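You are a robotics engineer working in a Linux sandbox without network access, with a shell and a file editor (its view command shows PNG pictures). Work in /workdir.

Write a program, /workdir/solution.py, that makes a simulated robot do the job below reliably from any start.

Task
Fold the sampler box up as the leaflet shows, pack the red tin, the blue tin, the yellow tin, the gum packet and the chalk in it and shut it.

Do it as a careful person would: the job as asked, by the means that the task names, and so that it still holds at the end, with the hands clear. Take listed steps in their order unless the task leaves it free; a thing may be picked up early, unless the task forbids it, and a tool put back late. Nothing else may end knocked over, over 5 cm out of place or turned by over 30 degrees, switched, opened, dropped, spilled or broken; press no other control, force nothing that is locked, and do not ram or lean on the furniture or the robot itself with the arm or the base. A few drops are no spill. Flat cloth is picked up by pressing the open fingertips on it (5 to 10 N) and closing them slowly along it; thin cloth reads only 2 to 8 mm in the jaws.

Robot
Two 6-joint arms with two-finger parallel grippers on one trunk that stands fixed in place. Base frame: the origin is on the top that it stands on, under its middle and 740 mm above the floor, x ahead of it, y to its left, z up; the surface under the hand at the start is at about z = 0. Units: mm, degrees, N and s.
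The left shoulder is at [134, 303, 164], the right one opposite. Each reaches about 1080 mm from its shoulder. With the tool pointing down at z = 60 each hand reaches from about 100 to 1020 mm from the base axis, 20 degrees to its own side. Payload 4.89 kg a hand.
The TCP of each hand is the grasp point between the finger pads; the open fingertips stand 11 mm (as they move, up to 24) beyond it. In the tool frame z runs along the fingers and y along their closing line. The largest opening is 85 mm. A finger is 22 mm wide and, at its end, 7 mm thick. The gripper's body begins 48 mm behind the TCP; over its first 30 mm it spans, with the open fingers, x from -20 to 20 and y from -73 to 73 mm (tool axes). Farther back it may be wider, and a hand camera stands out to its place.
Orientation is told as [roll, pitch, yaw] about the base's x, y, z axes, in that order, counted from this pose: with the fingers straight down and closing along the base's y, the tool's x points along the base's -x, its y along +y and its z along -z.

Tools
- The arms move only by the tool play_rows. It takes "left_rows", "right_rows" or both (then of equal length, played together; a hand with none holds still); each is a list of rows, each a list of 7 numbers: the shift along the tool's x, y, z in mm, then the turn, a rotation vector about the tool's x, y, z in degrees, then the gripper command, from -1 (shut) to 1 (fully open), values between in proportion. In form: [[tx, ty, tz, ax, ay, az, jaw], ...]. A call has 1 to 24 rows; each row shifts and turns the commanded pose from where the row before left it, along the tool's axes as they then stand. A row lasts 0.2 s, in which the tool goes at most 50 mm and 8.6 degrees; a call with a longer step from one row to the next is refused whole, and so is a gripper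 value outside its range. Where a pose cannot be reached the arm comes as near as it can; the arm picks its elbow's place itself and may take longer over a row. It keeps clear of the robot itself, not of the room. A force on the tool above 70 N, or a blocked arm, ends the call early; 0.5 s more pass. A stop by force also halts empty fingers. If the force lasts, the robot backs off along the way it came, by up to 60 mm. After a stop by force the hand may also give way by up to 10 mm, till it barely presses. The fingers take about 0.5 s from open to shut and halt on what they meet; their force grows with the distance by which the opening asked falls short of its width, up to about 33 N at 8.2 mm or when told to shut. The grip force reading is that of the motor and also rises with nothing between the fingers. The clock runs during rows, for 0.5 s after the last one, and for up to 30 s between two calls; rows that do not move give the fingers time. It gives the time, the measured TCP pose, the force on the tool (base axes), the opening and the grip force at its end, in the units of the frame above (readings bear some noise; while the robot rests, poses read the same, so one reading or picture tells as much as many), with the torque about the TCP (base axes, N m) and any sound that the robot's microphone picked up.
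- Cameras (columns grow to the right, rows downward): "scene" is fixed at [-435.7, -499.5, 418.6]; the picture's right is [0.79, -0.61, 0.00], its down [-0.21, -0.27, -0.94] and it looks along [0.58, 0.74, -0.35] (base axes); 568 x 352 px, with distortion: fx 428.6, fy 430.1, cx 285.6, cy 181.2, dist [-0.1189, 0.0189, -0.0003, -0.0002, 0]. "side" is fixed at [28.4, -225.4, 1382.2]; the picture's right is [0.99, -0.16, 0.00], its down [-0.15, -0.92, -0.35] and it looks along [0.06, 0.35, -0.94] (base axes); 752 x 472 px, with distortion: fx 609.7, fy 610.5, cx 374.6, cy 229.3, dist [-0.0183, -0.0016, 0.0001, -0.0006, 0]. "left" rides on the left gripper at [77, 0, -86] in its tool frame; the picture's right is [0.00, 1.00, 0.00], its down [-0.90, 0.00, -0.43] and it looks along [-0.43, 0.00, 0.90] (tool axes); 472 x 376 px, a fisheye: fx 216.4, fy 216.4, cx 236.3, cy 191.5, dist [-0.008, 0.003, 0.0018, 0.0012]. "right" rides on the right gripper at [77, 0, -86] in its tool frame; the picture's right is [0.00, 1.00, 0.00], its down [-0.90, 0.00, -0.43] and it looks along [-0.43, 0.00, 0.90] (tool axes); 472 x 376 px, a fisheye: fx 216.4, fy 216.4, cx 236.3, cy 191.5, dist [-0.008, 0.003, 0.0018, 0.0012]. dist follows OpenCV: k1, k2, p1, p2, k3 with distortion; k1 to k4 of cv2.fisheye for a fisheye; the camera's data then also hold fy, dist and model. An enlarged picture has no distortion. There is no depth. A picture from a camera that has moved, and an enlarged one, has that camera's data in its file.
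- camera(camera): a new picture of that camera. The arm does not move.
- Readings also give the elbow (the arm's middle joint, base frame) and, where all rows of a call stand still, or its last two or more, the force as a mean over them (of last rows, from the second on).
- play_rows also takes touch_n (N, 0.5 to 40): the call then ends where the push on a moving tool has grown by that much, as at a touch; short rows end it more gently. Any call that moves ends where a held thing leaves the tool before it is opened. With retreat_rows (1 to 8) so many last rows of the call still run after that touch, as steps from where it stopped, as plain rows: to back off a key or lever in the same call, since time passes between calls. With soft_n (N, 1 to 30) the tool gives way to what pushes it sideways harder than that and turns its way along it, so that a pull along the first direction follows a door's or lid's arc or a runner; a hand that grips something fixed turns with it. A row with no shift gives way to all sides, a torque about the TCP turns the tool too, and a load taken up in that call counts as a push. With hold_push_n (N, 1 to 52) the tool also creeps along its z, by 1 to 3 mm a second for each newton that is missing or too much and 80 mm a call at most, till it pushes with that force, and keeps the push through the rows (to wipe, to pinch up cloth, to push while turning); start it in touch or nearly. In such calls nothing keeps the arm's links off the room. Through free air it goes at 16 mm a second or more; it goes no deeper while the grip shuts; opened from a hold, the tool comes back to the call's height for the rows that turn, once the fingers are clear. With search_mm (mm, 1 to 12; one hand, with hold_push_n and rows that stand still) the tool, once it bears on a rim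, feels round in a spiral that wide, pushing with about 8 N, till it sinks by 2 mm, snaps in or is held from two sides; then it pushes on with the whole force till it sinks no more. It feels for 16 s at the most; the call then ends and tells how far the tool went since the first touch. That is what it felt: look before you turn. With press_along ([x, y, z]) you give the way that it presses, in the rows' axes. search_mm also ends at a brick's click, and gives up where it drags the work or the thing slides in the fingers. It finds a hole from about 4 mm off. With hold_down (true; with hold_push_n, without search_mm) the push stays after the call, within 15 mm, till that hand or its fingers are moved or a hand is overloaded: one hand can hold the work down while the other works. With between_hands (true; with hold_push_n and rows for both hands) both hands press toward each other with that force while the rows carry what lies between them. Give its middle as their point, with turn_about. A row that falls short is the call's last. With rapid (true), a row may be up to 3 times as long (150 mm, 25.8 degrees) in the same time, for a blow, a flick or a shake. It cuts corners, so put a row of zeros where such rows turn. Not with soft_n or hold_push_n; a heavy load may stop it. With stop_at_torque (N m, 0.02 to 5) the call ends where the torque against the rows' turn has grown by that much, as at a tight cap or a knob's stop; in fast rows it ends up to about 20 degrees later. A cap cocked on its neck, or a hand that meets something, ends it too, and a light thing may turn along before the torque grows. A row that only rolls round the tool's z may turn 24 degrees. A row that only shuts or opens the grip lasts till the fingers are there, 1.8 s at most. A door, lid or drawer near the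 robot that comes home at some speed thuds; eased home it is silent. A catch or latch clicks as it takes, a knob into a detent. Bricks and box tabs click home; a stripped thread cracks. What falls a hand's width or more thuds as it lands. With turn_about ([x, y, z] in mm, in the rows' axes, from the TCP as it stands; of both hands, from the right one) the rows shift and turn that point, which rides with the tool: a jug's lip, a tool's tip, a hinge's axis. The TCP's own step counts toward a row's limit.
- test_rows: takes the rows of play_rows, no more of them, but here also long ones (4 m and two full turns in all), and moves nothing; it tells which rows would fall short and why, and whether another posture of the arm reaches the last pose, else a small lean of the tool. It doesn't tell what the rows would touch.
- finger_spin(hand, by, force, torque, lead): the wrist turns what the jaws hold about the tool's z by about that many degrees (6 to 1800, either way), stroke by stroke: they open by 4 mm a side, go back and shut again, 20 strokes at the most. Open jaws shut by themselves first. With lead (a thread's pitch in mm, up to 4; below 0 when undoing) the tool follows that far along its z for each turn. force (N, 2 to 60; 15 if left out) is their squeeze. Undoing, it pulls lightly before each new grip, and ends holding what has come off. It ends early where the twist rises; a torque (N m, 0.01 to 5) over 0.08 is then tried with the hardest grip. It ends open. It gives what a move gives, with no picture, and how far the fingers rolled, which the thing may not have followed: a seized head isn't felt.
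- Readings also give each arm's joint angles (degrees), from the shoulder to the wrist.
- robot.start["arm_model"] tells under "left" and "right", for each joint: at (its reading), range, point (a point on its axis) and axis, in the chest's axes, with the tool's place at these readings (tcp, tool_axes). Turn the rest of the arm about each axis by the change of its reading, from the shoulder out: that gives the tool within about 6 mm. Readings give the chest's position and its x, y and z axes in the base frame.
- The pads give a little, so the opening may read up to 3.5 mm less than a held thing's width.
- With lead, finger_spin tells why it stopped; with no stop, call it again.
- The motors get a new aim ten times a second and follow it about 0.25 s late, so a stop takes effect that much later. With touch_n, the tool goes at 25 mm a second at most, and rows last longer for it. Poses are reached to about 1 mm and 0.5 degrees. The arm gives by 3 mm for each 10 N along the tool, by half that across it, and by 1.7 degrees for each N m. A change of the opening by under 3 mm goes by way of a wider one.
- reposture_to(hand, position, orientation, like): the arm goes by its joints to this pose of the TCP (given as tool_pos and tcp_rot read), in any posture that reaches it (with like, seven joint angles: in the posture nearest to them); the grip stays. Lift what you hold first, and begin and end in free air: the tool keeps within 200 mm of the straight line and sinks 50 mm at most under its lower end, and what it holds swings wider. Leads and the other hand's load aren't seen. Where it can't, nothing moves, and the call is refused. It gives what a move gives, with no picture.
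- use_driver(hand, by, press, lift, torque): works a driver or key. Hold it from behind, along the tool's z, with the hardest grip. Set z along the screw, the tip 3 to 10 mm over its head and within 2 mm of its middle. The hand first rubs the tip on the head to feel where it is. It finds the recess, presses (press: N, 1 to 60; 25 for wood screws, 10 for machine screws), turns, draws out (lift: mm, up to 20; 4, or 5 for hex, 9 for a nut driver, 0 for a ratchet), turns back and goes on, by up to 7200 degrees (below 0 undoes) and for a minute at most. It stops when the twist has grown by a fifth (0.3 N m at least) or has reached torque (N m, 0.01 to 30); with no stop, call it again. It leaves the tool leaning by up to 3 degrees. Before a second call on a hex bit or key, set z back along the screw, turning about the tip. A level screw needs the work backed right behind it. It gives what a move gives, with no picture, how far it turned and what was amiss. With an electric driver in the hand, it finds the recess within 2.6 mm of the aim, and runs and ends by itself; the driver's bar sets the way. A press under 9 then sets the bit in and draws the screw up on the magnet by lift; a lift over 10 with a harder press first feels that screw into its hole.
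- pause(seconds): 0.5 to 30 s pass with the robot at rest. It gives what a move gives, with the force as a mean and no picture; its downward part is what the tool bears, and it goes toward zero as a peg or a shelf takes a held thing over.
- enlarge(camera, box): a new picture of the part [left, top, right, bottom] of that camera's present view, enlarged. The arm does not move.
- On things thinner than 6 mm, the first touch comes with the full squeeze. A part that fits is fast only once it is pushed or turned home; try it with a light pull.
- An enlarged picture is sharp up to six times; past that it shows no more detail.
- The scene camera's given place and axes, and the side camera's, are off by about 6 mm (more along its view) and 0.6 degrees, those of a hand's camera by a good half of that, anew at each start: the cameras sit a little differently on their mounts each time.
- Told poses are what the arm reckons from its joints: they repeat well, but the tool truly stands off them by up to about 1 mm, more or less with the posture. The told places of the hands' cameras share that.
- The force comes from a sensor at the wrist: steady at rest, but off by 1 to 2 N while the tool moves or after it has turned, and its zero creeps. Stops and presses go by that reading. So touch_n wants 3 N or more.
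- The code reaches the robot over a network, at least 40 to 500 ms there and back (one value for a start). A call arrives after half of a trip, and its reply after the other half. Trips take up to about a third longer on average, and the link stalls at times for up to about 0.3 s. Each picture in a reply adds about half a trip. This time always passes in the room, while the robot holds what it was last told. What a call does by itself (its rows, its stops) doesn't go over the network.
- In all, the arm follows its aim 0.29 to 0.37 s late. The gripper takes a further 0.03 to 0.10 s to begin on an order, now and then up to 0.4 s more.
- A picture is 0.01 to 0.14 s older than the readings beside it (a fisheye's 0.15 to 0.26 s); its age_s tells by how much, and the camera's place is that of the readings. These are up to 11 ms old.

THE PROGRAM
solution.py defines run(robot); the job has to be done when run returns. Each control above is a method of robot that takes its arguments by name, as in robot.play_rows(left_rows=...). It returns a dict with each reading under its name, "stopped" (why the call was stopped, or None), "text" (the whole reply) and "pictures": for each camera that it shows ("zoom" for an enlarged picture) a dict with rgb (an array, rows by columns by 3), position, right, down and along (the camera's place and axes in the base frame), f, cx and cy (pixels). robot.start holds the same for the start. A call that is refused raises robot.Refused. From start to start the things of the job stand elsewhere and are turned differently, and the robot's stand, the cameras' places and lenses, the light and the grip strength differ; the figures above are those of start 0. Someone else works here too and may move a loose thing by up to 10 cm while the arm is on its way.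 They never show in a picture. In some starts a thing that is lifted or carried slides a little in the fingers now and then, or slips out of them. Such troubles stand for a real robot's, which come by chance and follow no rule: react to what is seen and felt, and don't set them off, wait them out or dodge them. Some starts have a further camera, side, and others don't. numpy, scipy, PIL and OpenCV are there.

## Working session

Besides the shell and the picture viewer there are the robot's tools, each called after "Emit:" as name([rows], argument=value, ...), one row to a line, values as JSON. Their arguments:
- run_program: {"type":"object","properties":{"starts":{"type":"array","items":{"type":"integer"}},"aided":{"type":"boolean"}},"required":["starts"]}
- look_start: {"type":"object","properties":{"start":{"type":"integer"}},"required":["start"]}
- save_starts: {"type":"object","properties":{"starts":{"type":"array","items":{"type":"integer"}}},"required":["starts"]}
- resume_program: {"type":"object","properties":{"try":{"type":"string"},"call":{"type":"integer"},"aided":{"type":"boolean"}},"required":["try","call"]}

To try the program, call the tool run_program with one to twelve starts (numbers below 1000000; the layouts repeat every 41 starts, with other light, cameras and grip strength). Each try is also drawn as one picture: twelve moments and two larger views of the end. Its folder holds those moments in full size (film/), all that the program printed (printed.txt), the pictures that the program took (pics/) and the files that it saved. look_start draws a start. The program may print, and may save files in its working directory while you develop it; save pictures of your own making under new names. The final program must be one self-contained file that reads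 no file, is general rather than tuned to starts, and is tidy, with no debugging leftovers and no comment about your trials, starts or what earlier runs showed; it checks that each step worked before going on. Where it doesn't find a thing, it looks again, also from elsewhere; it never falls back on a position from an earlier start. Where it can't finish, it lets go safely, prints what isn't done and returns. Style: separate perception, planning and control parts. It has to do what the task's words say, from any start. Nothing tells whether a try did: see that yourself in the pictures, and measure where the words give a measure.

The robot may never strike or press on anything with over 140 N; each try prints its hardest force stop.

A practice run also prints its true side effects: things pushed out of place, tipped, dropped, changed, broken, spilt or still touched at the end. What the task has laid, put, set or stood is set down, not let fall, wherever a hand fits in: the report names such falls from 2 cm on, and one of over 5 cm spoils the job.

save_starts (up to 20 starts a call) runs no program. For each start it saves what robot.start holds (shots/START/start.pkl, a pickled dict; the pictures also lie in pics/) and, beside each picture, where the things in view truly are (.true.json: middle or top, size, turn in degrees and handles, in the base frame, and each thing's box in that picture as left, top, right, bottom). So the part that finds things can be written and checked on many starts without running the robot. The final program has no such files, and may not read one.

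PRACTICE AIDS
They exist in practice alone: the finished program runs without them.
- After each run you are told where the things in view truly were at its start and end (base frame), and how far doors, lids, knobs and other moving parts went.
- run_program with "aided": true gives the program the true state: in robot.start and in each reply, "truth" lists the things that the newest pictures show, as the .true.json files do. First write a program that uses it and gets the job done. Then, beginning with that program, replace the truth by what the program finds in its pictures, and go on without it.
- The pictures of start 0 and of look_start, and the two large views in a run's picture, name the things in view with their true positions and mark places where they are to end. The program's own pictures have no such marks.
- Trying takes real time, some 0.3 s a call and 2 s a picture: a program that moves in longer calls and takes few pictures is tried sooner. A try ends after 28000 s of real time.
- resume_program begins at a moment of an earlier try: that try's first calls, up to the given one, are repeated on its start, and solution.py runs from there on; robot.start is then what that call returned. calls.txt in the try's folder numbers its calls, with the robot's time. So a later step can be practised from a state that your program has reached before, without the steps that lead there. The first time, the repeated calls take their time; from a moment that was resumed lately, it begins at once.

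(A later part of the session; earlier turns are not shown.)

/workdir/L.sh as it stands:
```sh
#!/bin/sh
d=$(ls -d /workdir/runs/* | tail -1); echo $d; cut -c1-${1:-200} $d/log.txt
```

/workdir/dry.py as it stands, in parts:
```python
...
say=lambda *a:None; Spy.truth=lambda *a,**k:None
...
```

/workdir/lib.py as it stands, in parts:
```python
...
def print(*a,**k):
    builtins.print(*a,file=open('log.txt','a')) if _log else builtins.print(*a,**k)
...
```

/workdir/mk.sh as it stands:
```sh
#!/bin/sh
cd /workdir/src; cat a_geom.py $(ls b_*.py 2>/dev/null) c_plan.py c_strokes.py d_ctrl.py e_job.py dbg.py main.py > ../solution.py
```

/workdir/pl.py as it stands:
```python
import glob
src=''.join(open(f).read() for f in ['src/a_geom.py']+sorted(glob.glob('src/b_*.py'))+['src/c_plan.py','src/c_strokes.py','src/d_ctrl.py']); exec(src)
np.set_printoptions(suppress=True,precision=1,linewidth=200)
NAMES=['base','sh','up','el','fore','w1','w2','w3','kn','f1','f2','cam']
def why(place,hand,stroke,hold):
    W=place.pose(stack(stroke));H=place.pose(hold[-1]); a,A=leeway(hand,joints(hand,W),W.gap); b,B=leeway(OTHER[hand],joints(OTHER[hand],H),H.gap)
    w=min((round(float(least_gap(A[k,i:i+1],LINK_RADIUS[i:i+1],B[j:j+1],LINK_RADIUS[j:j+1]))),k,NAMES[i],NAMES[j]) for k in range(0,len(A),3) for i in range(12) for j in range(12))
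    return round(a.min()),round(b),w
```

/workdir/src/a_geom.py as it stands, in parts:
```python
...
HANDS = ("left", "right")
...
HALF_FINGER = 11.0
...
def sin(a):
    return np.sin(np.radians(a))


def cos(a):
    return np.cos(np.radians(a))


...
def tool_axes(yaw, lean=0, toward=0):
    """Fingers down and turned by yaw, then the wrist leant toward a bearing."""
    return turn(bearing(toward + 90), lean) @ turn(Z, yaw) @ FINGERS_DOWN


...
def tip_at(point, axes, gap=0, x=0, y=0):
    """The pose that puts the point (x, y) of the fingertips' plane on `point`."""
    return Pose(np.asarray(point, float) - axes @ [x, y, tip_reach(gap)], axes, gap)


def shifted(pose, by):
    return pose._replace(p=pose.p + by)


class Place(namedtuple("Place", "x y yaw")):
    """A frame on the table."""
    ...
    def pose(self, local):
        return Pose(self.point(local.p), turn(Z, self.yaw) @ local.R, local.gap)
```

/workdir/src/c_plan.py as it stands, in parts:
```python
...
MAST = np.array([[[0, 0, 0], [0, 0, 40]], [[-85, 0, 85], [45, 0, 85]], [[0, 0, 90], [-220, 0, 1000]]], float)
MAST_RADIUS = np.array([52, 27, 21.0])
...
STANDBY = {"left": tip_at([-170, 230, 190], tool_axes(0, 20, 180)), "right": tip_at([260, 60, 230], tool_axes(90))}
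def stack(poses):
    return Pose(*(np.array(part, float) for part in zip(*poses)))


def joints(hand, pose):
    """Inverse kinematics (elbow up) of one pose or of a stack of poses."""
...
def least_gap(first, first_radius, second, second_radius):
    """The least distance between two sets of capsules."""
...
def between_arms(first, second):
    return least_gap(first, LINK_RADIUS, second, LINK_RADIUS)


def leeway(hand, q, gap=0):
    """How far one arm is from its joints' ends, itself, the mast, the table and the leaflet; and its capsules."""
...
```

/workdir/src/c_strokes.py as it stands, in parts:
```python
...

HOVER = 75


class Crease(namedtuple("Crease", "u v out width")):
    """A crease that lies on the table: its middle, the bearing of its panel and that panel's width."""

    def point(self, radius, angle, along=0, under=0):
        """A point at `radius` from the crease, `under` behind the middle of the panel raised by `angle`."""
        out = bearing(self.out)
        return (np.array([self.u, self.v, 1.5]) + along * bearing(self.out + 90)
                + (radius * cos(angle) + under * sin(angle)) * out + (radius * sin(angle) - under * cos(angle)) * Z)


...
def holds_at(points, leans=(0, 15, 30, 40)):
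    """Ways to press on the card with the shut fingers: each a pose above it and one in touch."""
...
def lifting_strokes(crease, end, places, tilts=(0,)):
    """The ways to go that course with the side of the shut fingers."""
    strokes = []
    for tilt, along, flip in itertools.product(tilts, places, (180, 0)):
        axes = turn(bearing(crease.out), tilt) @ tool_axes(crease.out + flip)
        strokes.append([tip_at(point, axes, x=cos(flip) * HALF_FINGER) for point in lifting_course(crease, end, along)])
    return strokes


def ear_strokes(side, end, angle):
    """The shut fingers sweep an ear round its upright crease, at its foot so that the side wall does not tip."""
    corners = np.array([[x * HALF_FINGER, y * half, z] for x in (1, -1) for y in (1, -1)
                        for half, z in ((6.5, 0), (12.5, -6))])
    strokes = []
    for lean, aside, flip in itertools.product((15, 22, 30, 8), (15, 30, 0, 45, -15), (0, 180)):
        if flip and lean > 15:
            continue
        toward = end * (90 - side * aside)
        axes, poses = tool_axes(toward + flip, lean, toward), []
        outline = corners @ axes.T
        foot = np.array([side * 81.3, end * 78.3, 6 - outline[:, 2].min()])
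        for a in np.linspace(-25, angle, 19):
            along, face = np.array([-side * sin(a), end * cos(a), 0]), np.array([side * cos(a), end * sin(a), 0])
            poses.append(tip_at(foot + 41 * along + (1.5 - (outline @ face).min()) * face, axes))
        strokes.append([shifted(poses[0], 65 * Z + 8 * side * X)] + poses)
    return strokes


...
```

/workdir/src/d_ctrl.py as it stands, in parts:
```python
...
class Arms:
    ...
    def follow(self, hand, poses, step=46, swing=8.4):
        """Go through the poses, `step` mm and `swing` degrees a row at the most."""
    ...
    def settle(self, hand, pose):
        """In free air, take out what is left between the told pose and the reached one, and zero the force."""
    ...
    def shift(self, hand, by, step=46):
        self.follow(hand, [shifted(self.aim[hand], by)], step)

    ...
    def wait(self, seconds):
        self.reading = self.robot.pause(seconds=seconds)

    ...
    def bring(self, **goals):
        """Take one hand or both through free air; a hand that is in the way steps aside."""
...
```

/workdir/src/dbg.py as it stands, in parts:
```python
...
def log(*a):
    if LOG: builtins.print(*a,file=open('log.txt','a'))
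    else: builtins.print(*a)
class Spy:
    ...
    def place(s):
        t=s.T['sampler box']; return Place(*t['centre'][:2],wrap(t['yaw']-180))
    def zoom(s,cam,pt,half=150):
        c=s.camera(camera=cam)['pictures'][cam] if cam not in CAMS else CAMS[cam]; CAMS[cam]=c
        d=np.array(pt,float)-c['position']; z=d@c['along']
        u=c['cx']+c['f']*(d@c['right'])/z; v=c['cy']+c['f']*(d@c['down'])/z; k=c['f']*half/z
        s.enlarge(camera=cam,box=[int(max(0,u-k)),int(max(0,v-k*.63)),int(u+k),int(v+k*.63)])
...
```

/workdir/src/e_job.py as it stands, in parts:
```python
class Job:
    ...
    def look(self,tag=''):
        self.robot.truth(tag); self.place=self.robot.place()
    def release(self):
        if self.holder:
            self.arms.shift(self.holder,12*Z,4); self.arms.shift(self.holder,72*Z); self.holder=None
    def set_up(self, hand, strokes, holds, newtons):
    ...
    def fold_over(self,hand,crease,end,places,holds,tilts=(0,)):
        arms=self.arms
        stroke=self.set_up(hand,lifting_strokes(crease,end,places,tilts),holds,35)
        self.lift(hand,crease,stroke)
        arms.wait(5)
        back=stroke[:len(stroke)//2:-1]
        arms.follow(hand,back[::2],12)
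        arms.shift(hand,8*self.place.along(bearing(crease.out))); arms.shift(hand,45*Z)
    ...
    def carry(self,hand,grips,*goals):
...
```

Emit:
resume_program(try="022_start0", call=208, aided=true)

```text
start 0: the program ran to its end; ended at 393 s after 31 calls; force stops 0; side effects: none; picture: runs/024_start0/film.png
truly, at the start (base frame, mm): sampler box middle [72.0, 183.0, 2.0], turned 174.0 degrees; tin middle [316.0, 402.0, 18.0], turned -114.0 degrees; sampler box inside top [71.0, 182.0, 3.0], turned 174.0 degrees; tin middle [306.0, 333.0, 18.0], turned -99.0 degrees; tin middle [295.0, 264.0, 18.0], turned -84.0 degrees; gum packet middle [284.0, 188.0, 18.0], turned -99.0 degrees; chalk middle [271.0, 105.0, 18.0], turned -99.0 degrees; leaflet middle [520.0, 219.0, 133.0], turned -99.0 degrees; order board middle [294.0, 254.0, 7.0], turned -99.0 degrees; sampler box left back ear middle [165.0, 67.0, 2.0], turned to 0.0 degrees (shut 90.0, open 0.0); sampler box left side middle [177.0, 172.0, 2.0], turned to 0.0 degrees (shut 90.0, open 0.0); sampler box left lid wing middle [144.0, -35.0, 2.0], turned to 0.0 degrees (shut 90.0, open 0.0); tube socket middle [359.0, -230.0, 21.0], turned -90.0 degrees; yoke middle [284.0, -222.0, 16.0], turned -90.0 degrees; empty paint tube middle [189.0, -198.0, 45.0], turned -90.0 degrees; sampler box left front ear middle [188.0, 279.0, 2.0], turned to -0.0 degrees (shut 90.0, open 0.0)
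truly, at the end (base frame, mm): sampler box middle [4.0, 191.0, 2.0], turned 80.0 degrees; tin middle [316.0, 402.0, 18.0], turned -114.0 degrees; sampler box inside top [3.0, 192.0, 4.0], turned 80.0 degrees; tin middle [306.0, 333.0, 18.0], turned -99.0 degrees; tin middle [295.0, 264.0, 18.0], turned -84.0 degrees; gum packet middle [284.0, 188.0, 18.0], turned -99.0 degrees; chalk middle [271.0, 105.0, 18.0], turned -99.0 degrees; sampler box wall top middle [82.0, 178.0, 50.0], turned to 90.9 degrees (shut 90.0, open 0.0); sampler box inner wall middle [78.0, 178.0, 26.0], turned to 88.3 degrees (shut 90.0, open 0.0); sampler box front wall middle [85.0, 177.0, 26.0], turned to 89.4 degrees (shut 90.0, open 0.0); sampler box left side middle [-10.0, 111.0, 26.0], turned to 89.3 degrees (shut 90.0, open 0.0); sampler box right side middle [19.0, 272.0, 27.0], turned to 89.3 degrees (shut 90.0, open 0.0); sampler box left back ear middle [-83.0, 151.0, 26.0], turned to 88.9 degrees (shut 90.0, open 0.0); sampler box right back ear middle [-65.0, 259.0, 27.0], turned to 85.6 degrees (shut 90.0, open 0.0); sampler box back wall middle [-100.0, 210.0, 2.0], turned to -1.5 degrees (shut 90.0, open 0.0); sampler box lid middle [-199.0, 228.0, -4.0], turned to -2.0 degrees (shut 90.0, open 0.0)
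truly, parts that move: sampler box left back ear turns from 90 (shut) to 0 (open) degrees: 0 at the start, 0 to 89.3 on the way, 88.9 at the end; sampler box left side turns from 90 (shut) to 0 (open) degrees: 0 at the start, 0 to 90 on the way, 89.3 at the end; sampler box left lid wing turns from 90 (shut) to 0 (open) degrees: 0 at the start, 0 to 0 on the way, 0 at the end; sampler box left front ear turns from 90 (shut) to 0 (open) degrees: -0 at the start, -0 to 89.6 on the way, 89.6 at the end; sampler box wall top turns from 90 (shut) to 0 (open) degrees: 97.4 at the start, 69.8 to 97.4 on the way, 90.9 at the end; sampler box inner wall turns from 90 (shut) to 0 (open) degrees: 59.9 at the start, 59.9 to 109.3 on the way, 88.3 at the end; sampler box front wall turns from 90 (shut) to 0 (open) degrees: 88.8 at the start, 88.7 to 90 on the way, 89.4 at the end; sampler box right side turns from 90 (shut) to 0 (open) degrees: 90 at the start, 88.4 to 90 on the way, 89.3 at the end
```

```bash
cd /workdir && ./L.sh 400
```

```text
/workdir/runs/024_start0
T 1  =([2.0, 192.0, 2.0], -100.0, 0) fw=88.8 iw=59.9 lbe=89.3 lfe=89.5 ls=90.0 rbe=86.0 rs=90.0 wt=97.4
   2 4.4 r tip [ 0.4 73.2  7.9] err [0.4 0.3 0.8] F [3.3 0.8 9.4] gap 25.5
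       ([4.0, 191.0, 2.0], -100.0, 0) [88.8, 97.0, 61.6, 90.0] []
   4 13.6 r tip [ 0.3 74.1  7.5] err [ 0.3 -0.6 -0.7] F [ 3.8 -2.7  9.1] gap 24.3
       ([5.0, 191.0, 2.0], -100.0, 0) [88.7, 93.4, 66.9, 89.7] []
   6 15.3 r tip [ 0.3 76.8  8. ] err [ 0.3 -0.1 -1.2] F [ 3.1 -2.5  4.4] gap 19.2
       ([5.0, 191.0, 2.0], -100.0, 0) [88.7, 80.0, 87.1, 88.8] []
   8 32.5 r tip [ 0.3 79.6  8. ] err [ 0.2  0.7 -1.8] F [ 2.8 -0.   1.4] gap 10.8
       ([4.0, 192.0, 3.0], -100.0, 1) [89.8, 69.9, 108.1, 88.5] []
   10 31.7 r tip [ 0.1 79.7  7.9] err [-0.   0.9 -1.8] F [3.3 0.1 3.1] gap 10.5
       ([3.0, 192.0, 9.0], -100.0, 5) [89.8, 69.8, 108.6, 88.5] []
   12 27.2 r tip [ 0.4 79.9  7.3] err [ 0.3  1.2 -2.4] F [2.4 0.2 1.4] gap 9.3
       ([3.0, 191.0, 2.0], -100.0, 0) [90.0, 70.8, 109.3, 88.5] []
   14 0.0 r tip [ 0.4 79.9  7.6] err [ 0.3  1.2 -2.4] F [ 3.2 -0.3  1.1] gap 21.9
       ([4.0, 191.0, 2.0], -100.0, 0) [89.7, 73.3, 105.4, 88.5] []
   16 32.8 r tip [ 0.4 79.9  7.3] err [ 0.3  1.2 -2.4] F [ 2.8 -0.7  1.1] gap 9.3
       ([3.0, 191.0, 2.0], -100.0, 0) [89.8, 74.1, 106.2, 88.5] []
   18 0.0 r tip [ 0.7 79.8  7.6] err [ 0.5  1.  -2.4] F [ 3.1 -0.6  1.2] gap 39.9
       ([4.0, 191.0, 2.0], -100.0, 0) [89.6, 75.0, 103.8, 88.5] []
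   20 0.0 r tip [ 0.4 79.8 62.7] err [ 0.2  1.1 -2.3] F [2.2 0.4 0.1] gap 39.9
       ([4.0, 191.0, 2.0], -100.0, 0) [89.6, 75.0, 103.8, 88.5] []
   22 24.9 r tip [ 0.2 76.4 62.8] err [ 0.1  0.5 -2.2] F [ 2.5 -0.4  0.2] gap 0.0
       ([4.0, 191.0, 2.0], -100.0, 0) [89.6, 75.0, 103.8, 88.5] []
   !! 24 ['heard: click, click']
   24 25.3 r tip [ 0.1 76.4 51.7] err [0.  0.5 1.7] F [ 5.2 -0.6 10.7] gap 0.0
       ([4.0, 191.0, 2.0], -100.0, 0) [89.5, 80.9, 98.2, 88.8] [('heard', 'click, click')]
   26 25.0 r tip [-0.1 76.3 51.2] err [-0.2  0.3  5.2] F [ 9.  -0.8 19.3] gap 0.0
       ([4.0, 191.0, 2.0], -100.0, 0) [89.5, 84.4, 94.7, 88.9] []
   28 25.4 r tip [-0.4 76.6 50.7] err [-0.4  0.6  8.7] F [ 9.4 -3.1 26.3] gap 0.0
       ([4.0, 192.0, 2.0], -100.0, 0) [89.6, 90.6, 88.6, 89.2] []
   30 24.9 r tip [ 0.5 76.6 63. ] err [ 0.4  0.6 -2. ] F [ 2.5 -0.1  0.6] gap 0.0
       ([4.0, 191.0, 2.0], -100.0, 0) [89.4, 90.9, 88.3, 89.3] []
```

```bash
cd /workdir
cat > src/main.py <<'E'
def main(robot):
    j=Job(robot); arms=j.arms; j.place=Place(4,191,-100); h='right'
    for h in HANDS: arms.aim[h]=arms.aim[h]._replace(gap=0)
    grips=[tip_at([u,78.8,22],tool_axes(y),34) for u in(0,30) for y in(180,0)]
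    j.carry('right',grips,(110,222,-92))
    for s in(1,-1):
        j.fold_over('left',Crease(77.4*s,-215,90-90*s,37.6),172,(0,-30,30),holds_at([(s*u,v) for u in (10,-20) for v in (-180,-160)]),(0,-20,20)); j.look('wing')
    j.fold_over('left',Crease(0,-283.1,-90,37.9),175,(0,),holds_at([(0,v) for v in (-195,-180)])); j.look('flap')
    j.release(); arms.bring(**STANDBY); j.look()
    robot.zoom('side',j.place.point([0,-100,0]),250)
E
./mk.sh; python3 dry.py 0; tail -1 runs/024_start0/calls.txt
```

```text
carry room 35.0 0
room 35 13 310
room 35 10 238
room 33 0 166
calls 58 rows 312 cpu 1.242196798324585
239 392.6 s camera
```

Emit:
resume_program(try="024_start0", call=239, aided=true)

```text
start 0: the program ran to its end; ended at 544 s after 94 calls; force stops 0; side effects: none; picture: runs/025_start0/film.png
truly, at the start (base frame, mm): sampler box middle [72.0, 183.0, 2.0], turned 174.0 degrees; tin middle [316.0, 402.0, 18.0], turned -114.0 degrees; sampler box inside top [71.0, 182.0, 3.0], turned 174.0 degrees; tin middle [306.0, 333.0, 18.0], turned -99.0 degrees; tin middle [295.0, 264.0, 18.0], turned -84.0 degrees; gum packet middle [284.0, 188.0, 18.0], turned -99.0 degrees; chalk middle [271.0, 105.0, 18.0], turned -99.0 degrees; leaflet middle [520.0, 219.0, 133.0], turned -99.0 degrees; order board middle [294.0, 254.0, 7.0], turned -99.0 degrees; sampler box left back ear middle [165.0, 67.0, 2.0], turned to 0.0 degrees (shut 90.0, open 0.0); sampler box left side middle [177.0, 172.0, 2.0], turned to 0.0 degrees (shut 90.0, open 0.0); sampler box left lid wing middle [144.0, -35.0, 2.0], turned to 0.0 degrees (shut 90.0, open 0.0); tube socket middle [359.0, -230.0, 21.0], turned -90.0 degrees; yoke middle [284.0, -222.0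, 16.0], turned -90.0 degrees; empty paint tube middle [189.0, -198.0, 45.0], turned -90.0 degrees; sampler box left front ear middle [188.0, 279.0, 2.0], turned to -0.0 degrees (shut 90.0, open 0.0)
truly, at the end (base frame, mm): sampler box middle [114.0, 229.0, 2.0], turned 90.0 degrees; tin middle [316.0, 402.0, 18.0], turned -114.0 degrees; sampler box inside top [113.0, 229.0, 3.0], turned 90.0 degrees; tin middle [306.0, 333.0, 18.0], turned -99.0 degrees; tin middle [295.0, 264.0, 18.0], turned -84.0 degrees; gum packet middle [284.0, 188.0, 18.0], turned -99.0 degrees; chalk middle [271.0, 105.0, 18.0], turned -99.0 degrees; sampler box lid flap middle [-164.0, 229.0, 21.0], turned to 101.4 degrees (shut 90.0, open 0.0); sampler box left lid wing middle [-95.0, 155.0, 20.0], turned to 98.3 degrees (shut 90.0, open 0.0); sampler box right lid wing middle [-95.0, 304.0, 20.0], turned to 98.1 degrees (shut 90.0, open 0.0); sampler box lid middle [-92.0, 229.0, 2.0], turned to 0.0 degrees (shut 90.0, open 0.0); sampler box left front ear middle [193.0, 176.0, 26.0], turned to 89.6 degrees (shut 90.0, open 0.0); sampler box wall top middle [193.0, 228.0, 50.0], turned to 89.4 degrees (shut 90.0, open 0.0); sampler box back wall middle [8.0, 229.0, 2.0], turned to -0.0 degrees (shut 90.0, open 0.0); sampler box left side middle [114.0, 147.0, 26.0], turned to 89.2 degrees (shut 90.0, open 0.0); sampler box right back ear middle [34.0, 284.0, 26.0], turned to 85.5 degrees (shut 90.0, open 0.0)
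truly, parts that move: sampler box left back ear turns from 90 (shut) to 0 (open) degrees: 0 at the start, 0 to 89.3 on the way, 88.8 at the end; sampler box left side turns from 90 (shut) to 0 (open) degrees: 0 at the start, 0 to 90 on the way, 89.2 at the end; sampler box left lid wing turns from 90 (shut) to 0 (open) degrees: 0 at the start, 0 to 167.3 on the way, 98.3 at the end; sampler box left front ear turns from 90 (shut) to 0 (open) degrees: -0 at the start, -0 to 89.6 on the way, 89.6 at the end; sampler box wall top turns from 90 (shut) to 0 (open) degrees: 97.4 at the start, 69.8 to 97.4 on the way, 89.4 at the end; sampler box inner wall turns from 90 (shut) to 0 (open) degrees: 59.9 at the start, 59.9 to 109.3 on the way, 89.7 at the end; sampler box front wall turns from 90 (shut) to 0 (open) degrees: 88.8 at the start, 88.7 to 90 on the way, 89.4 at the end; sampler box right side turns from 90 (shut) to 0 (open) degrees: 90 at the start, 88.4 to 90 on the way, 89.2 at the end
```

```bash
cd /workdir && ./L.sh
```

```text
/workdir/runs/025_start0
carry room 35.0 0
   5 grip r tip [-0.3 78.9 21. ] err [-0.3  0.   0.1] F [-0.5  0.6  0.1] gap 9.6
room 35 13 310
   19 hold r tip [   8.9 -168.9    9.7] err [ 0.4 -0.3 12.1] F [ 9.  -2.5 30.7] gap 0.0
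   25 bite l tip [ 124.7 -216.    -0.2] err [ 2.5 -0.9  0.9] F [ 7.6  0.4 -0.8] gap 0.0
   26 up l tip [ 118.  -216.3   18.1] err [ 3.7 -1.2  0.7] F [ 9.5 -1.2 -0.8] gap 0.0
   27 end l tip [  62.3 -215.8    8.3] err [ 0.1 -0.7  1.7] F [-1.3 -0.   5.7] gap 0.0
T 33 wing =([111.0, 223.0, 2.0], -93.0, 0) iw=89.7 lbe=88.9 llw=98.3 ls=89.3 rbe=85.6 rs=89.3
room 35 10 238
   46 hold r tip [ -11.7 -169.1    7.9] err [-0.   0.4 13.3] F [ 9.6 -2.6 32.1] gap 0.0
   53 bite l tip [-125.4 -244.2   -0.4] err [-3.   0.9  0.6] F [-11.6  -0.5   2.1] gap 0.0
   54 up l tip [-118.9 -245.1   17.2] err [-4.3 -0.1 -0.3] F [-17.3  -2.    1. ] gap 0.0
   55 end l tip [ -61.6 -244.6    8.6] err [0.6 0.4 1.9] F [1.6 0.3 6.5] gap 0.0
T 61 wing =([114.0, 226.0, 2.0], -91.0, 0) iw=89.7 lbe=88.9 llw=98.3 ls=89.2 rbe=85.5 rlw=98.1 rs=89.2
room 31 0 166
   71 hold r tip [  -1.7 -188.5    9.4] err [-0.2  0.1 12.2] F [ 9.2 -3.  31.4] gap 0.0
   78 bite l tip [   0.3 -332.1    0.5] err [ 0.4 -3.5  1.5] F [ -2.7 -14.    0.1] gap 0.0
   79 up l tip [   0.3 -324.6   21.6] err [ 0.5 -4.3  3.6] F [ -2.8 -16.7   5.7] gap 0.0
   80 end l tip [   0.4 -267.1    6.4] err [0.5 0.5 1. ] F [1.  0.3 3.6] gap 0.0
T 86 flap =([116.0, 230.0, 2.0], -90.0, 0) iw=89.7 lbe=88.8 llw=98.3 ls=89.2 lf=101.4 rbe=85.5 rlw=98.1 rs=89.2
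T 92  =([114.0, 229.0, 2.0], -90.0, 0) lbe=88.8 llw=98.3 ls=89.2 lf=101.4 rbe=85.5 rlw=98.1 wt=89.4
```

```bash
cd /workdir && cat >> src/c_strokes.py <<'E'
def lid_strokes():
    """A slanting finger gets under the lid where it juts over the table's edge, raises it and lays it over."""
    course = [(BACK.point(172, a), np.interp(a, [0, 90], [60, 28])) for a in range(-12, 91, 6)]
    course += [([0, -81.8 + r * sin(a), 51.8 + r * cos(a)], 28) for a, r in zip(range(6, 91, 6), np.linspace(120, 105, 15))]
    return [[tip_at(point, tool_axes(toward, lean, toward), x=HALF_FINGER) for point, lean in course]
            for toward in (270, 285, 300)]


E
sed -i 's/^FRONT = .*/&\nBACK = Crease(0, -81.8, 270, 201.3)/' src/c_strokes.py
cat > src/main.py <<'E'
def main(robot):
    j=Job(robot); arms=j.arms; j.place=Place(114,229,-90); h='left'
    for k in HANDS: arms.aim[k]=arms.aim[k]._replace(gap=0)
    grips=[tip_at([u,78.8,22],tool_axes(y),34) for u in(0,30) for y in(180,0)]
    j.carry('right',grips,(10,185,-97))
    S=[[shifted(s[0],-50*Y+120*Z),shifted(s[0],-50*Y)]+s for s in lid_strokes()]
    t=tip_at([0,80,52],tool_axes(270,15,90),x=-11); 
    st=j.set_up('left',S,[[shifted(t,40*Z),shifted(t,2*Z)]],15)
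    arms.follow(h,st[1:3]); arms.settle(h,st[2])
    def T():
        s={}
        for c in('right','left'):
            robot.camera(camera=c); s.update(robot.seen)
            if 'back wall' in s and 'lid' in s: break
        log('      ',s.get(''),[s.get(k) for k in('back wall','lid','lid flap','left lid wing','right lid wing')])
    for a,b in((3,10),(10,16),(16,20),(20,25),(25,29),(29,31),(31,32),(32,33),(33,34)):
        arms.follow(h,st[a:b],12); say(arms,h,j.place); T()
    for k in range(2): arms.shift(h,-3*Z); say(arms,h,j.place); T()
    arms.wait(5); arms.shift(h,100*Z,6); T(); j.release(); arms.wait(10); T()
    robot.zoom('scene',j.place.point([0,0,40]),170)
E
./mk.sh; python3 dry.py 0; tail -1 runs/025_start0/calls.txt
```

```text
carry room 35.0 0
room 35 1 0
       ([72.0, 183.0, 2.0], -6.0, 0) [None, None, None, 0.0, None]
       ([72.0, 183.0, 2.0], -6.0, 0) [None, None, None, 0.0, None]
       ([72.0, 183.0, 2.0], -6.0, 0) [None, None, None, 0.0, None]
       ([72.0, 183.0, 2.0], -6.0, 0) [None, None, None, 0.0, None]
       ([72.0, 183.0, 2.0], -6.0, 0) [None, None, None, 0.0, None]
       ([72.0, 183.0, 2.0], -6.0, 0) [None, None, None, 0.0, None]
       ([72.0, 183.0, 2.0], -6.0, 0) [None, None, None, 0.0, None]
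       ([72.0, 183.0, 2.0], -6.0, 0) [None, None, None, 0.0, None]
       ([72.0, 183.0, 2.0], -6.0, 0) [None, None, None, 0.0, None]
       ([72.0, 183.0, 2.0], -6.0, 0) [None, None, None, 0.0, None]
       ([72.0, 183.0, 2.0], -6.0, 0) [None, None, None, 0.0, None]
       ([72.0, 183.0, 2.0], -6.0, 0) [None, None, None, 0.0, None]
       ([72.0, 183.0, 2.0], -6.0, 0) [None, None, None, 0.0, None]
calls 37 rows 199 cpu 0.5198609828948975
333 544.3 s enlarge
```

Emit:
resume_program(try="025_start0", call=333, aided=true)

```text
start 0: the program ran to its end; ended at 640 s after 73 calls; force stops 0; side effects: sampler lid is still touched; picture: runs/026_start0/film.png
truly, at the start (base frame, mm): sampler box middle [72.0, 183.0, 2.0], turned 174.0 degrees; tin middle [316.0, 402.0, 18.0], turned -114.0 degrees; sampler box inside top [71.0, 182.0, 3.0], turned 174.0 degrees; tin middle [306.0, 333.0, 18.0], turned -99.0 degrees; tin middle [295.0, 264.0, 18.0], turned -84.0 degrees; gum packet middle [284.0, 188.0, 18.0], turned -99.0 degrees; chalk middle [271.0, 105.0, 18.0], turned -99.0 degrees; leaflet middle [520.0, 219.0, 133.0], turned -99.0 degrees; order board middle [294.0, 254.0, 7.0], turned -99.0 degrees; sampler box left back ear middle [165.0, 67.0, 2.0], turned to 0.0 degrees (shut 90.0, open 0.0); sampler box left side middle [177.0, 172.0, 2.0], turned to 0.0 degrees (shut 90.0, open 0.0); sampler box left lid wing middle [144.0, -35.0, 2.0], turned to 0.0 degrees (shut 90.0, open 0.0); tube socket middle [359.0, -230.0, 21.0], turned -90.0 degrees; yoke middle [284.0, -222.0, 16.0], turned -90.0 degrees; empty paint tube middle [189.0, -198.0, 45.0], turned -90.0 degrees; sampler box left front ear middle [188.0, 279.0,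 2.0], turned to -0.0 degrees (shut 90.0, open 0.0)
truly, at the end (base frame, mm): sampler box middle [10.0, 185.0, 2.0], turned 83.0 degrees; tin middle [316.0, 402.0, 18.0], turned -114.0 degrees; sampler box inside top [8.0, 185.0, 3.0], turned 83.0 degrees; tin middle [306.0, 333.0, 18.0], turned -99.0 degrees; tin middle [295.0, 264.0, 18.0], turned -84.0 degrees; gum packet middle [284.0, 188.0, 18.0], turned -99.0 degrees; chalk middle [271.0, 105.0, 18.0], turned -99.0 degrees; sampler box lid flap middle [41.0, 181.0, 136.0], turned to 101.0 degrees (shut 90.0, open 0.0); sampler box lid middle [-25.0, 189.0, 101.0], turned to 59.1 degrees (shut 90.0, open 0.0); sampler box wall top middle [88.0, 176.0, 50.0], turned to 88.4 degrees (shut 90.0, open 0.0); sampler box left lid wing middle [-19.0, 114.0, 89.0], turned to 98.2 degrees (shut 90.0, open 0.0); sampler box right lid wing middle [-1.0, 262.0, 89.0], turned to 98.0 degrees (shut 90.0, open 0.0); sampler box front wall middle [91.0, 175.0, 26.0], turned to 89.4 degrees (shut 90.0, open 0.0); sampler box inner wall middle [84.0, 176.0, 26.0], turned to 90.7 degrees (shut 90.0, open 0.0); sampler box left side middle [0.0, 104.0, 26.0], turned to 89.5 degrees (shut 90.0, open 0.0); sampler box right side middle [20.0, 266.0, 26.0], turned to 89.5 degrees (shut 90.0, open 0.0)
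truly, parts that move: sampler box left back ear turns from 90 (shut) to 0 (open) degrees: 0 at the start, 0 to 88.9 on the way, 88.8 at the end; sampler box left side turns from 90 (shut) to 0 (open) degrees: 0 at the start, 0 to 89.5 on the way, 89.5 at the end; sampler box left lid wing turns from 90 (shut) to 0 (open) degrees: 0 at the start, 0 to 167.3 on the way, 98.2 at the end; sampler box left front ear turns from 90 (shut) to 0 (open) degrees: -0 at the start, -0 to 90.2 on the way, 89.6 at the end; sampler box wall top turns from 90 (shut) to 0 (open) degrees: 90.9 at the start, 88.4 to 90.9 on the way, 88.4 at the end; sampler box inner wall turns from 90 (shut) to 0 (open) degrees: 88.3 at the start, 88.3 to 90.9 on the way, 90.7 at the end; sampler box front wall turns from 90 (shut) to 0 (open) degrees: 89.4 at the start, 89.3 to 90.5 on the way, 89.4 at the end; sampler box right side turns from 90 (shut) to 0 (open) degrees: 89.3 at the start, 89.2 to 89.5 on the way, 89.5 at the end
```

```bash
cd /workdir && ./L.sh
```

```text
/workdir/runs/026_start0
carry room 35.0 0
   8 grip r tip [-0.4 78.9 21.4] err [-0.3  0.2  0.5] F [0.  0.2 0.2] gap 9.6
room 35 1 0
   25 hold r tip [-0.2 90.4 48.2] err [-0.2  0.   5.4] F [ 4.2 -0.2 15. ] gap 0.0
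   31  l tip [   2.3 -238.4   78.9] err [ 0.6 -0.7 -0.3] F [-0.3 -0.6 -0.3] gap 0.0
       ([10.0, 185.0, 7.0], -97.0, 4) [None, 12.8, 101.3, 98.2, 98.1]
   34  l tip [   2.6 -160.3  151.6] err [ 0.4  0.1 -0.4] F [-1.1 -1.2  0.5] gap 0.0
       ([10.0, 185.0, 7.0], -97.0, 4) [None, 12.4, 101.3, 98.2, 98.1]
   37  l tip [  3.  -91.3 167.8] err [ 0.6 -0.2 -0.5] F [-0.9 -1.5  0.5] gap 0.0
       ([10.0, 185.0, 7.0], -97.0, 4) [None, 10.5, 101.3, 98.2, 98.1]
   40  l tip [  2.8 -34.  146.9] err [ 0.3 -0.7 -0. ] F [-1.6 -0.6  1.1] gap 0.0
       ([10.0, 185.0, 4.0], -97.0, 2) [None, 28.7, 101.3, 98.2, 98.0]
   43  l tip [  2.4  -0.4 111.7] err [-0.1  0.6 -0.5] F [-0.4 -0.7  1.9] gap 0.0
       ([10.0, 185.0, 3.0], -97.0, 1) [90.5, 53.8, 101.3, 98.2, 98.0]
   45  l tip [ 2.4  8.8 91.1] err [ 0.   0.1 -0.1] F [-0.3 -0.   1.3] gap 0.0
       ([10.0, 185.0, 3.0], -97.0, 1) [None, 67.0, 101.3, 98.2, 98.0]
   48  l tip [ 1.9 11.8 80.6] err [-0.5  0.   0.4] F [-1.1  0.3  1.3] gap 0.0
       ([10.0, 185.0, 2.0], -97.0, 0) [None, 74.2, 101.3, 98.2, 98.0]
   51  l tip [ 1.9 13.8 68.7] err [-0.5  0.2 -0.3] F [-1.2  0.7  1.6] gap 0.0
       ([10.0, 185.0, 2.0], -97.0, 1) [None, 81.8, 101.2, 98.2, 98.0]
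   54  l tip [ 2.6 14.3 57.9] err [ 0.1 -0.   0.1] F [-0.8  0.6  1.5] gap 0.0
       ([10.0, 185.0, 2.0], -97.0, 1) [None, 89.1, 101.1, 98.2, 98.0]
   57  l tip [ 2.5 14.5 55.1] err [0.1 0.2 0.3] F [-1.5  0.   2. ] gap 0.0
       ([10.0, 185.0, 2.0], -97.0, 0) [None, 90.8, 101.1, 98.2, 98.0]
   60  l tip [ 2.7 14.1 52.2] err [ 0.3 -0.2  0.4] F [-1.7  0.5  4.3] gap 0.0
       ([10.0, 185.0, 2.0], -97.0, 0) [None, 92.3, 101.1, 98.2, 98.0]
       ([10.0, 185.0, 2.0], -97.0, 1) [None, 59.1, 101.0, 98.2, 98.0]
       ([10.0, 185.0, 2.0], -97.0, 0) [None, 59.1, 101.0, 98.2, 98.0]
```

```bash
cd /workdir
cat >> src/c_strokes.py <<'E'
def on_lid(back, lid, along, inward, u=0):
    """A point `along` the lid from its crease and `inward` of it, for these angles of back wall and lid."""
    return np.array([u, -81.8 - 48.8 * cos(back) - along * cos(back + lid) + inward * sin(back + lid),
                     1.5 + 48.8 * sin(back) + along * sin(back + lid) + inward * cos(back + lid)])


def tucking_strokes(side, back, lid, end):
    """A fingertip presses a wing in past square and takes the lid down by it."""
    angles = np.vstack([np.linspace((back, lid), (90, lid + 6), 7), np.linspace((90, lid + 6), (90, end), 11)[1:]])
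    course = [on_lid(back, lid, 105, 17, side * 112)] + [on_lid(a, b, 105, 20, side * 76) for a, b in angles]
    strokes = []
    for lean, aside in itertools.product((25, 35, 45, 15), (0, 25, -25, 50, -50)):
        toward = 90 - 90 * side + aside
        axes = tool_axes(toward, lean, toward)
        outline = FINGER_CORNERS @ axes.T
        lead = FINGER_CORNERS[(side * outline[:, 0]).argmin()] * [1, bool(aside), 1]
        strokes.append([tip_at(point - axes @ lead, axes) for point in course])
    return strokes


E
python3 - <<'E'
s=open('/workdir/src/c_strokes.py').read()
a=s.index('    corners = np.array'); b=s.index('    strokes = []',a)
s=s[:a]+s[b:]
s=s.replace("outline = corners @","outline = FINGER_CORNERS @").replace("HOVER = 75\n","""HOVER = 75
# The end of the shut fingers, in tool axes from the middle of their tips.
FINGER_CORNERS = np.array([[x * HALF_FINGER, y * half, z] for x in (1, -1) for y in (1, -1)
                           for half, z in ((6.5, 0), (12.5, -6))])
""")
open('/workdir/src/c_strokes.py','w').write(s)
E
cat > t.py <<'E'
from pl import *
S={s:stack([stack(x[::3]) for x in tucking_strokes(s,55,7,70)]) for s in(1,-1)}
def both(P):
    a,A=leeway('right',joints('right',P.pose(S[1])),0);b,B=leeway('left',joints('left',P.pose(S[-1])),0)
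    r=np.minimum(np.minimum(a[:,None],b[None]),between_arms(A[:,None],B[None])).min(-1)
    lid=P.point([on_lid(50,3,d,-2,u) for d in(0,50,100,155) for u in np.linspace(-90,90,7)])
    m=least_gap(np.stack([lid,lid+.1],1),np.zeros(len(lid)),MAST,MAST_RADIUS)
    w=P.point([[u,v,0] for u in np.linspace(-83,83,9) for v in np.linspace(-83,83,9)]); m=min(m,np.hypot(w[:,0]-60,w[:,1]-420).min()-95,np.hypot(w[:,0],w[:,1]).min()-50)
    return r.max(),m,np.unravel_index(r.argmax(),r.shape)
for yaw in (20,0,-20,-40,-55,-70,-85,-100):
    print('%4d'%yaw,' | '.join(' '.join('%3d/%3d'%both(Place(x,y,yaw))[:2] for y in(180,205,230,255)) for x in(-10,30,70,110)))
E
python3 t.py
```

```text
  20  13/-16  18/  0  32/-14  16/-32 | -22/-11  -2/ -5  21/ -9  27/-33 | -28/-11  -9/  6  15/  4  11/-19 |  -6/  6  -5/ 22   8/ 17  19/ -5
   0  45/-14  49/-13  60/  2  49/-12 |  28/-12  35/ -8  52/  4  57/-12 |  13/ -7  32/-17  41/  1  43/-12 |   0/  3   8/ 15  20/ 12  29/-12
 -20  24/-12  29/ -7  42/ -5  57/  1 |  43/-13  47/-16  50/  3  49/-12 |  41/ -8  46/ -2  35/ -2  32/-26 |  28/-15  34/  9  30/-11  20/-36
 -40 -18/-14 -20/  8   1/ 12  26/ -6 |  16/-13  15/ -6  25/-11  28/-32 |  31/-13  31/-13  21/-21   3/-46 |  30/ -4  19/  9  -2/-11 -23/-32
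 -55 -23/ -2 -22/ 16 -16/ -5 -12/-24 | -25/ -9 -21/  4   1/-19   2/-44 |   4/ -7   4/  8 -14/-14 -31/-37 | -14/ -6 -25/ -6 -38/  6 -55/-13
 -70 -36/ 28 -36/ 15 -22/ -8  -1/-32 | -36/ 19 -29/ 15 -20/ -9 -32/-33 | -25/  4 -39/ 27 -50/  4 -62/-19 | -51/  7 -54/ 28 -61/ 17 -75/ -5
 -85 -25/ 47 -20/ 30 -21/  5 -31/-19 | -38/ 43 -46/ 33 -57/  8 -64/-16 | -51/ 36 -58/ 37 -64/ 12 -75/-12 | -52/ 28 -55/ 40 -60/ 15 -73/ -9
-100 -51/ 42 -52/ 46 -57/ 21 -67/ -3 | -51/ 49 -58/ 39 -61/ 14 -74/-10 | -56/ 56 -55/ 32 -59/  7 -83/-17 | -58/ 49 -55/ 25 -80/  0 -87/-24
```

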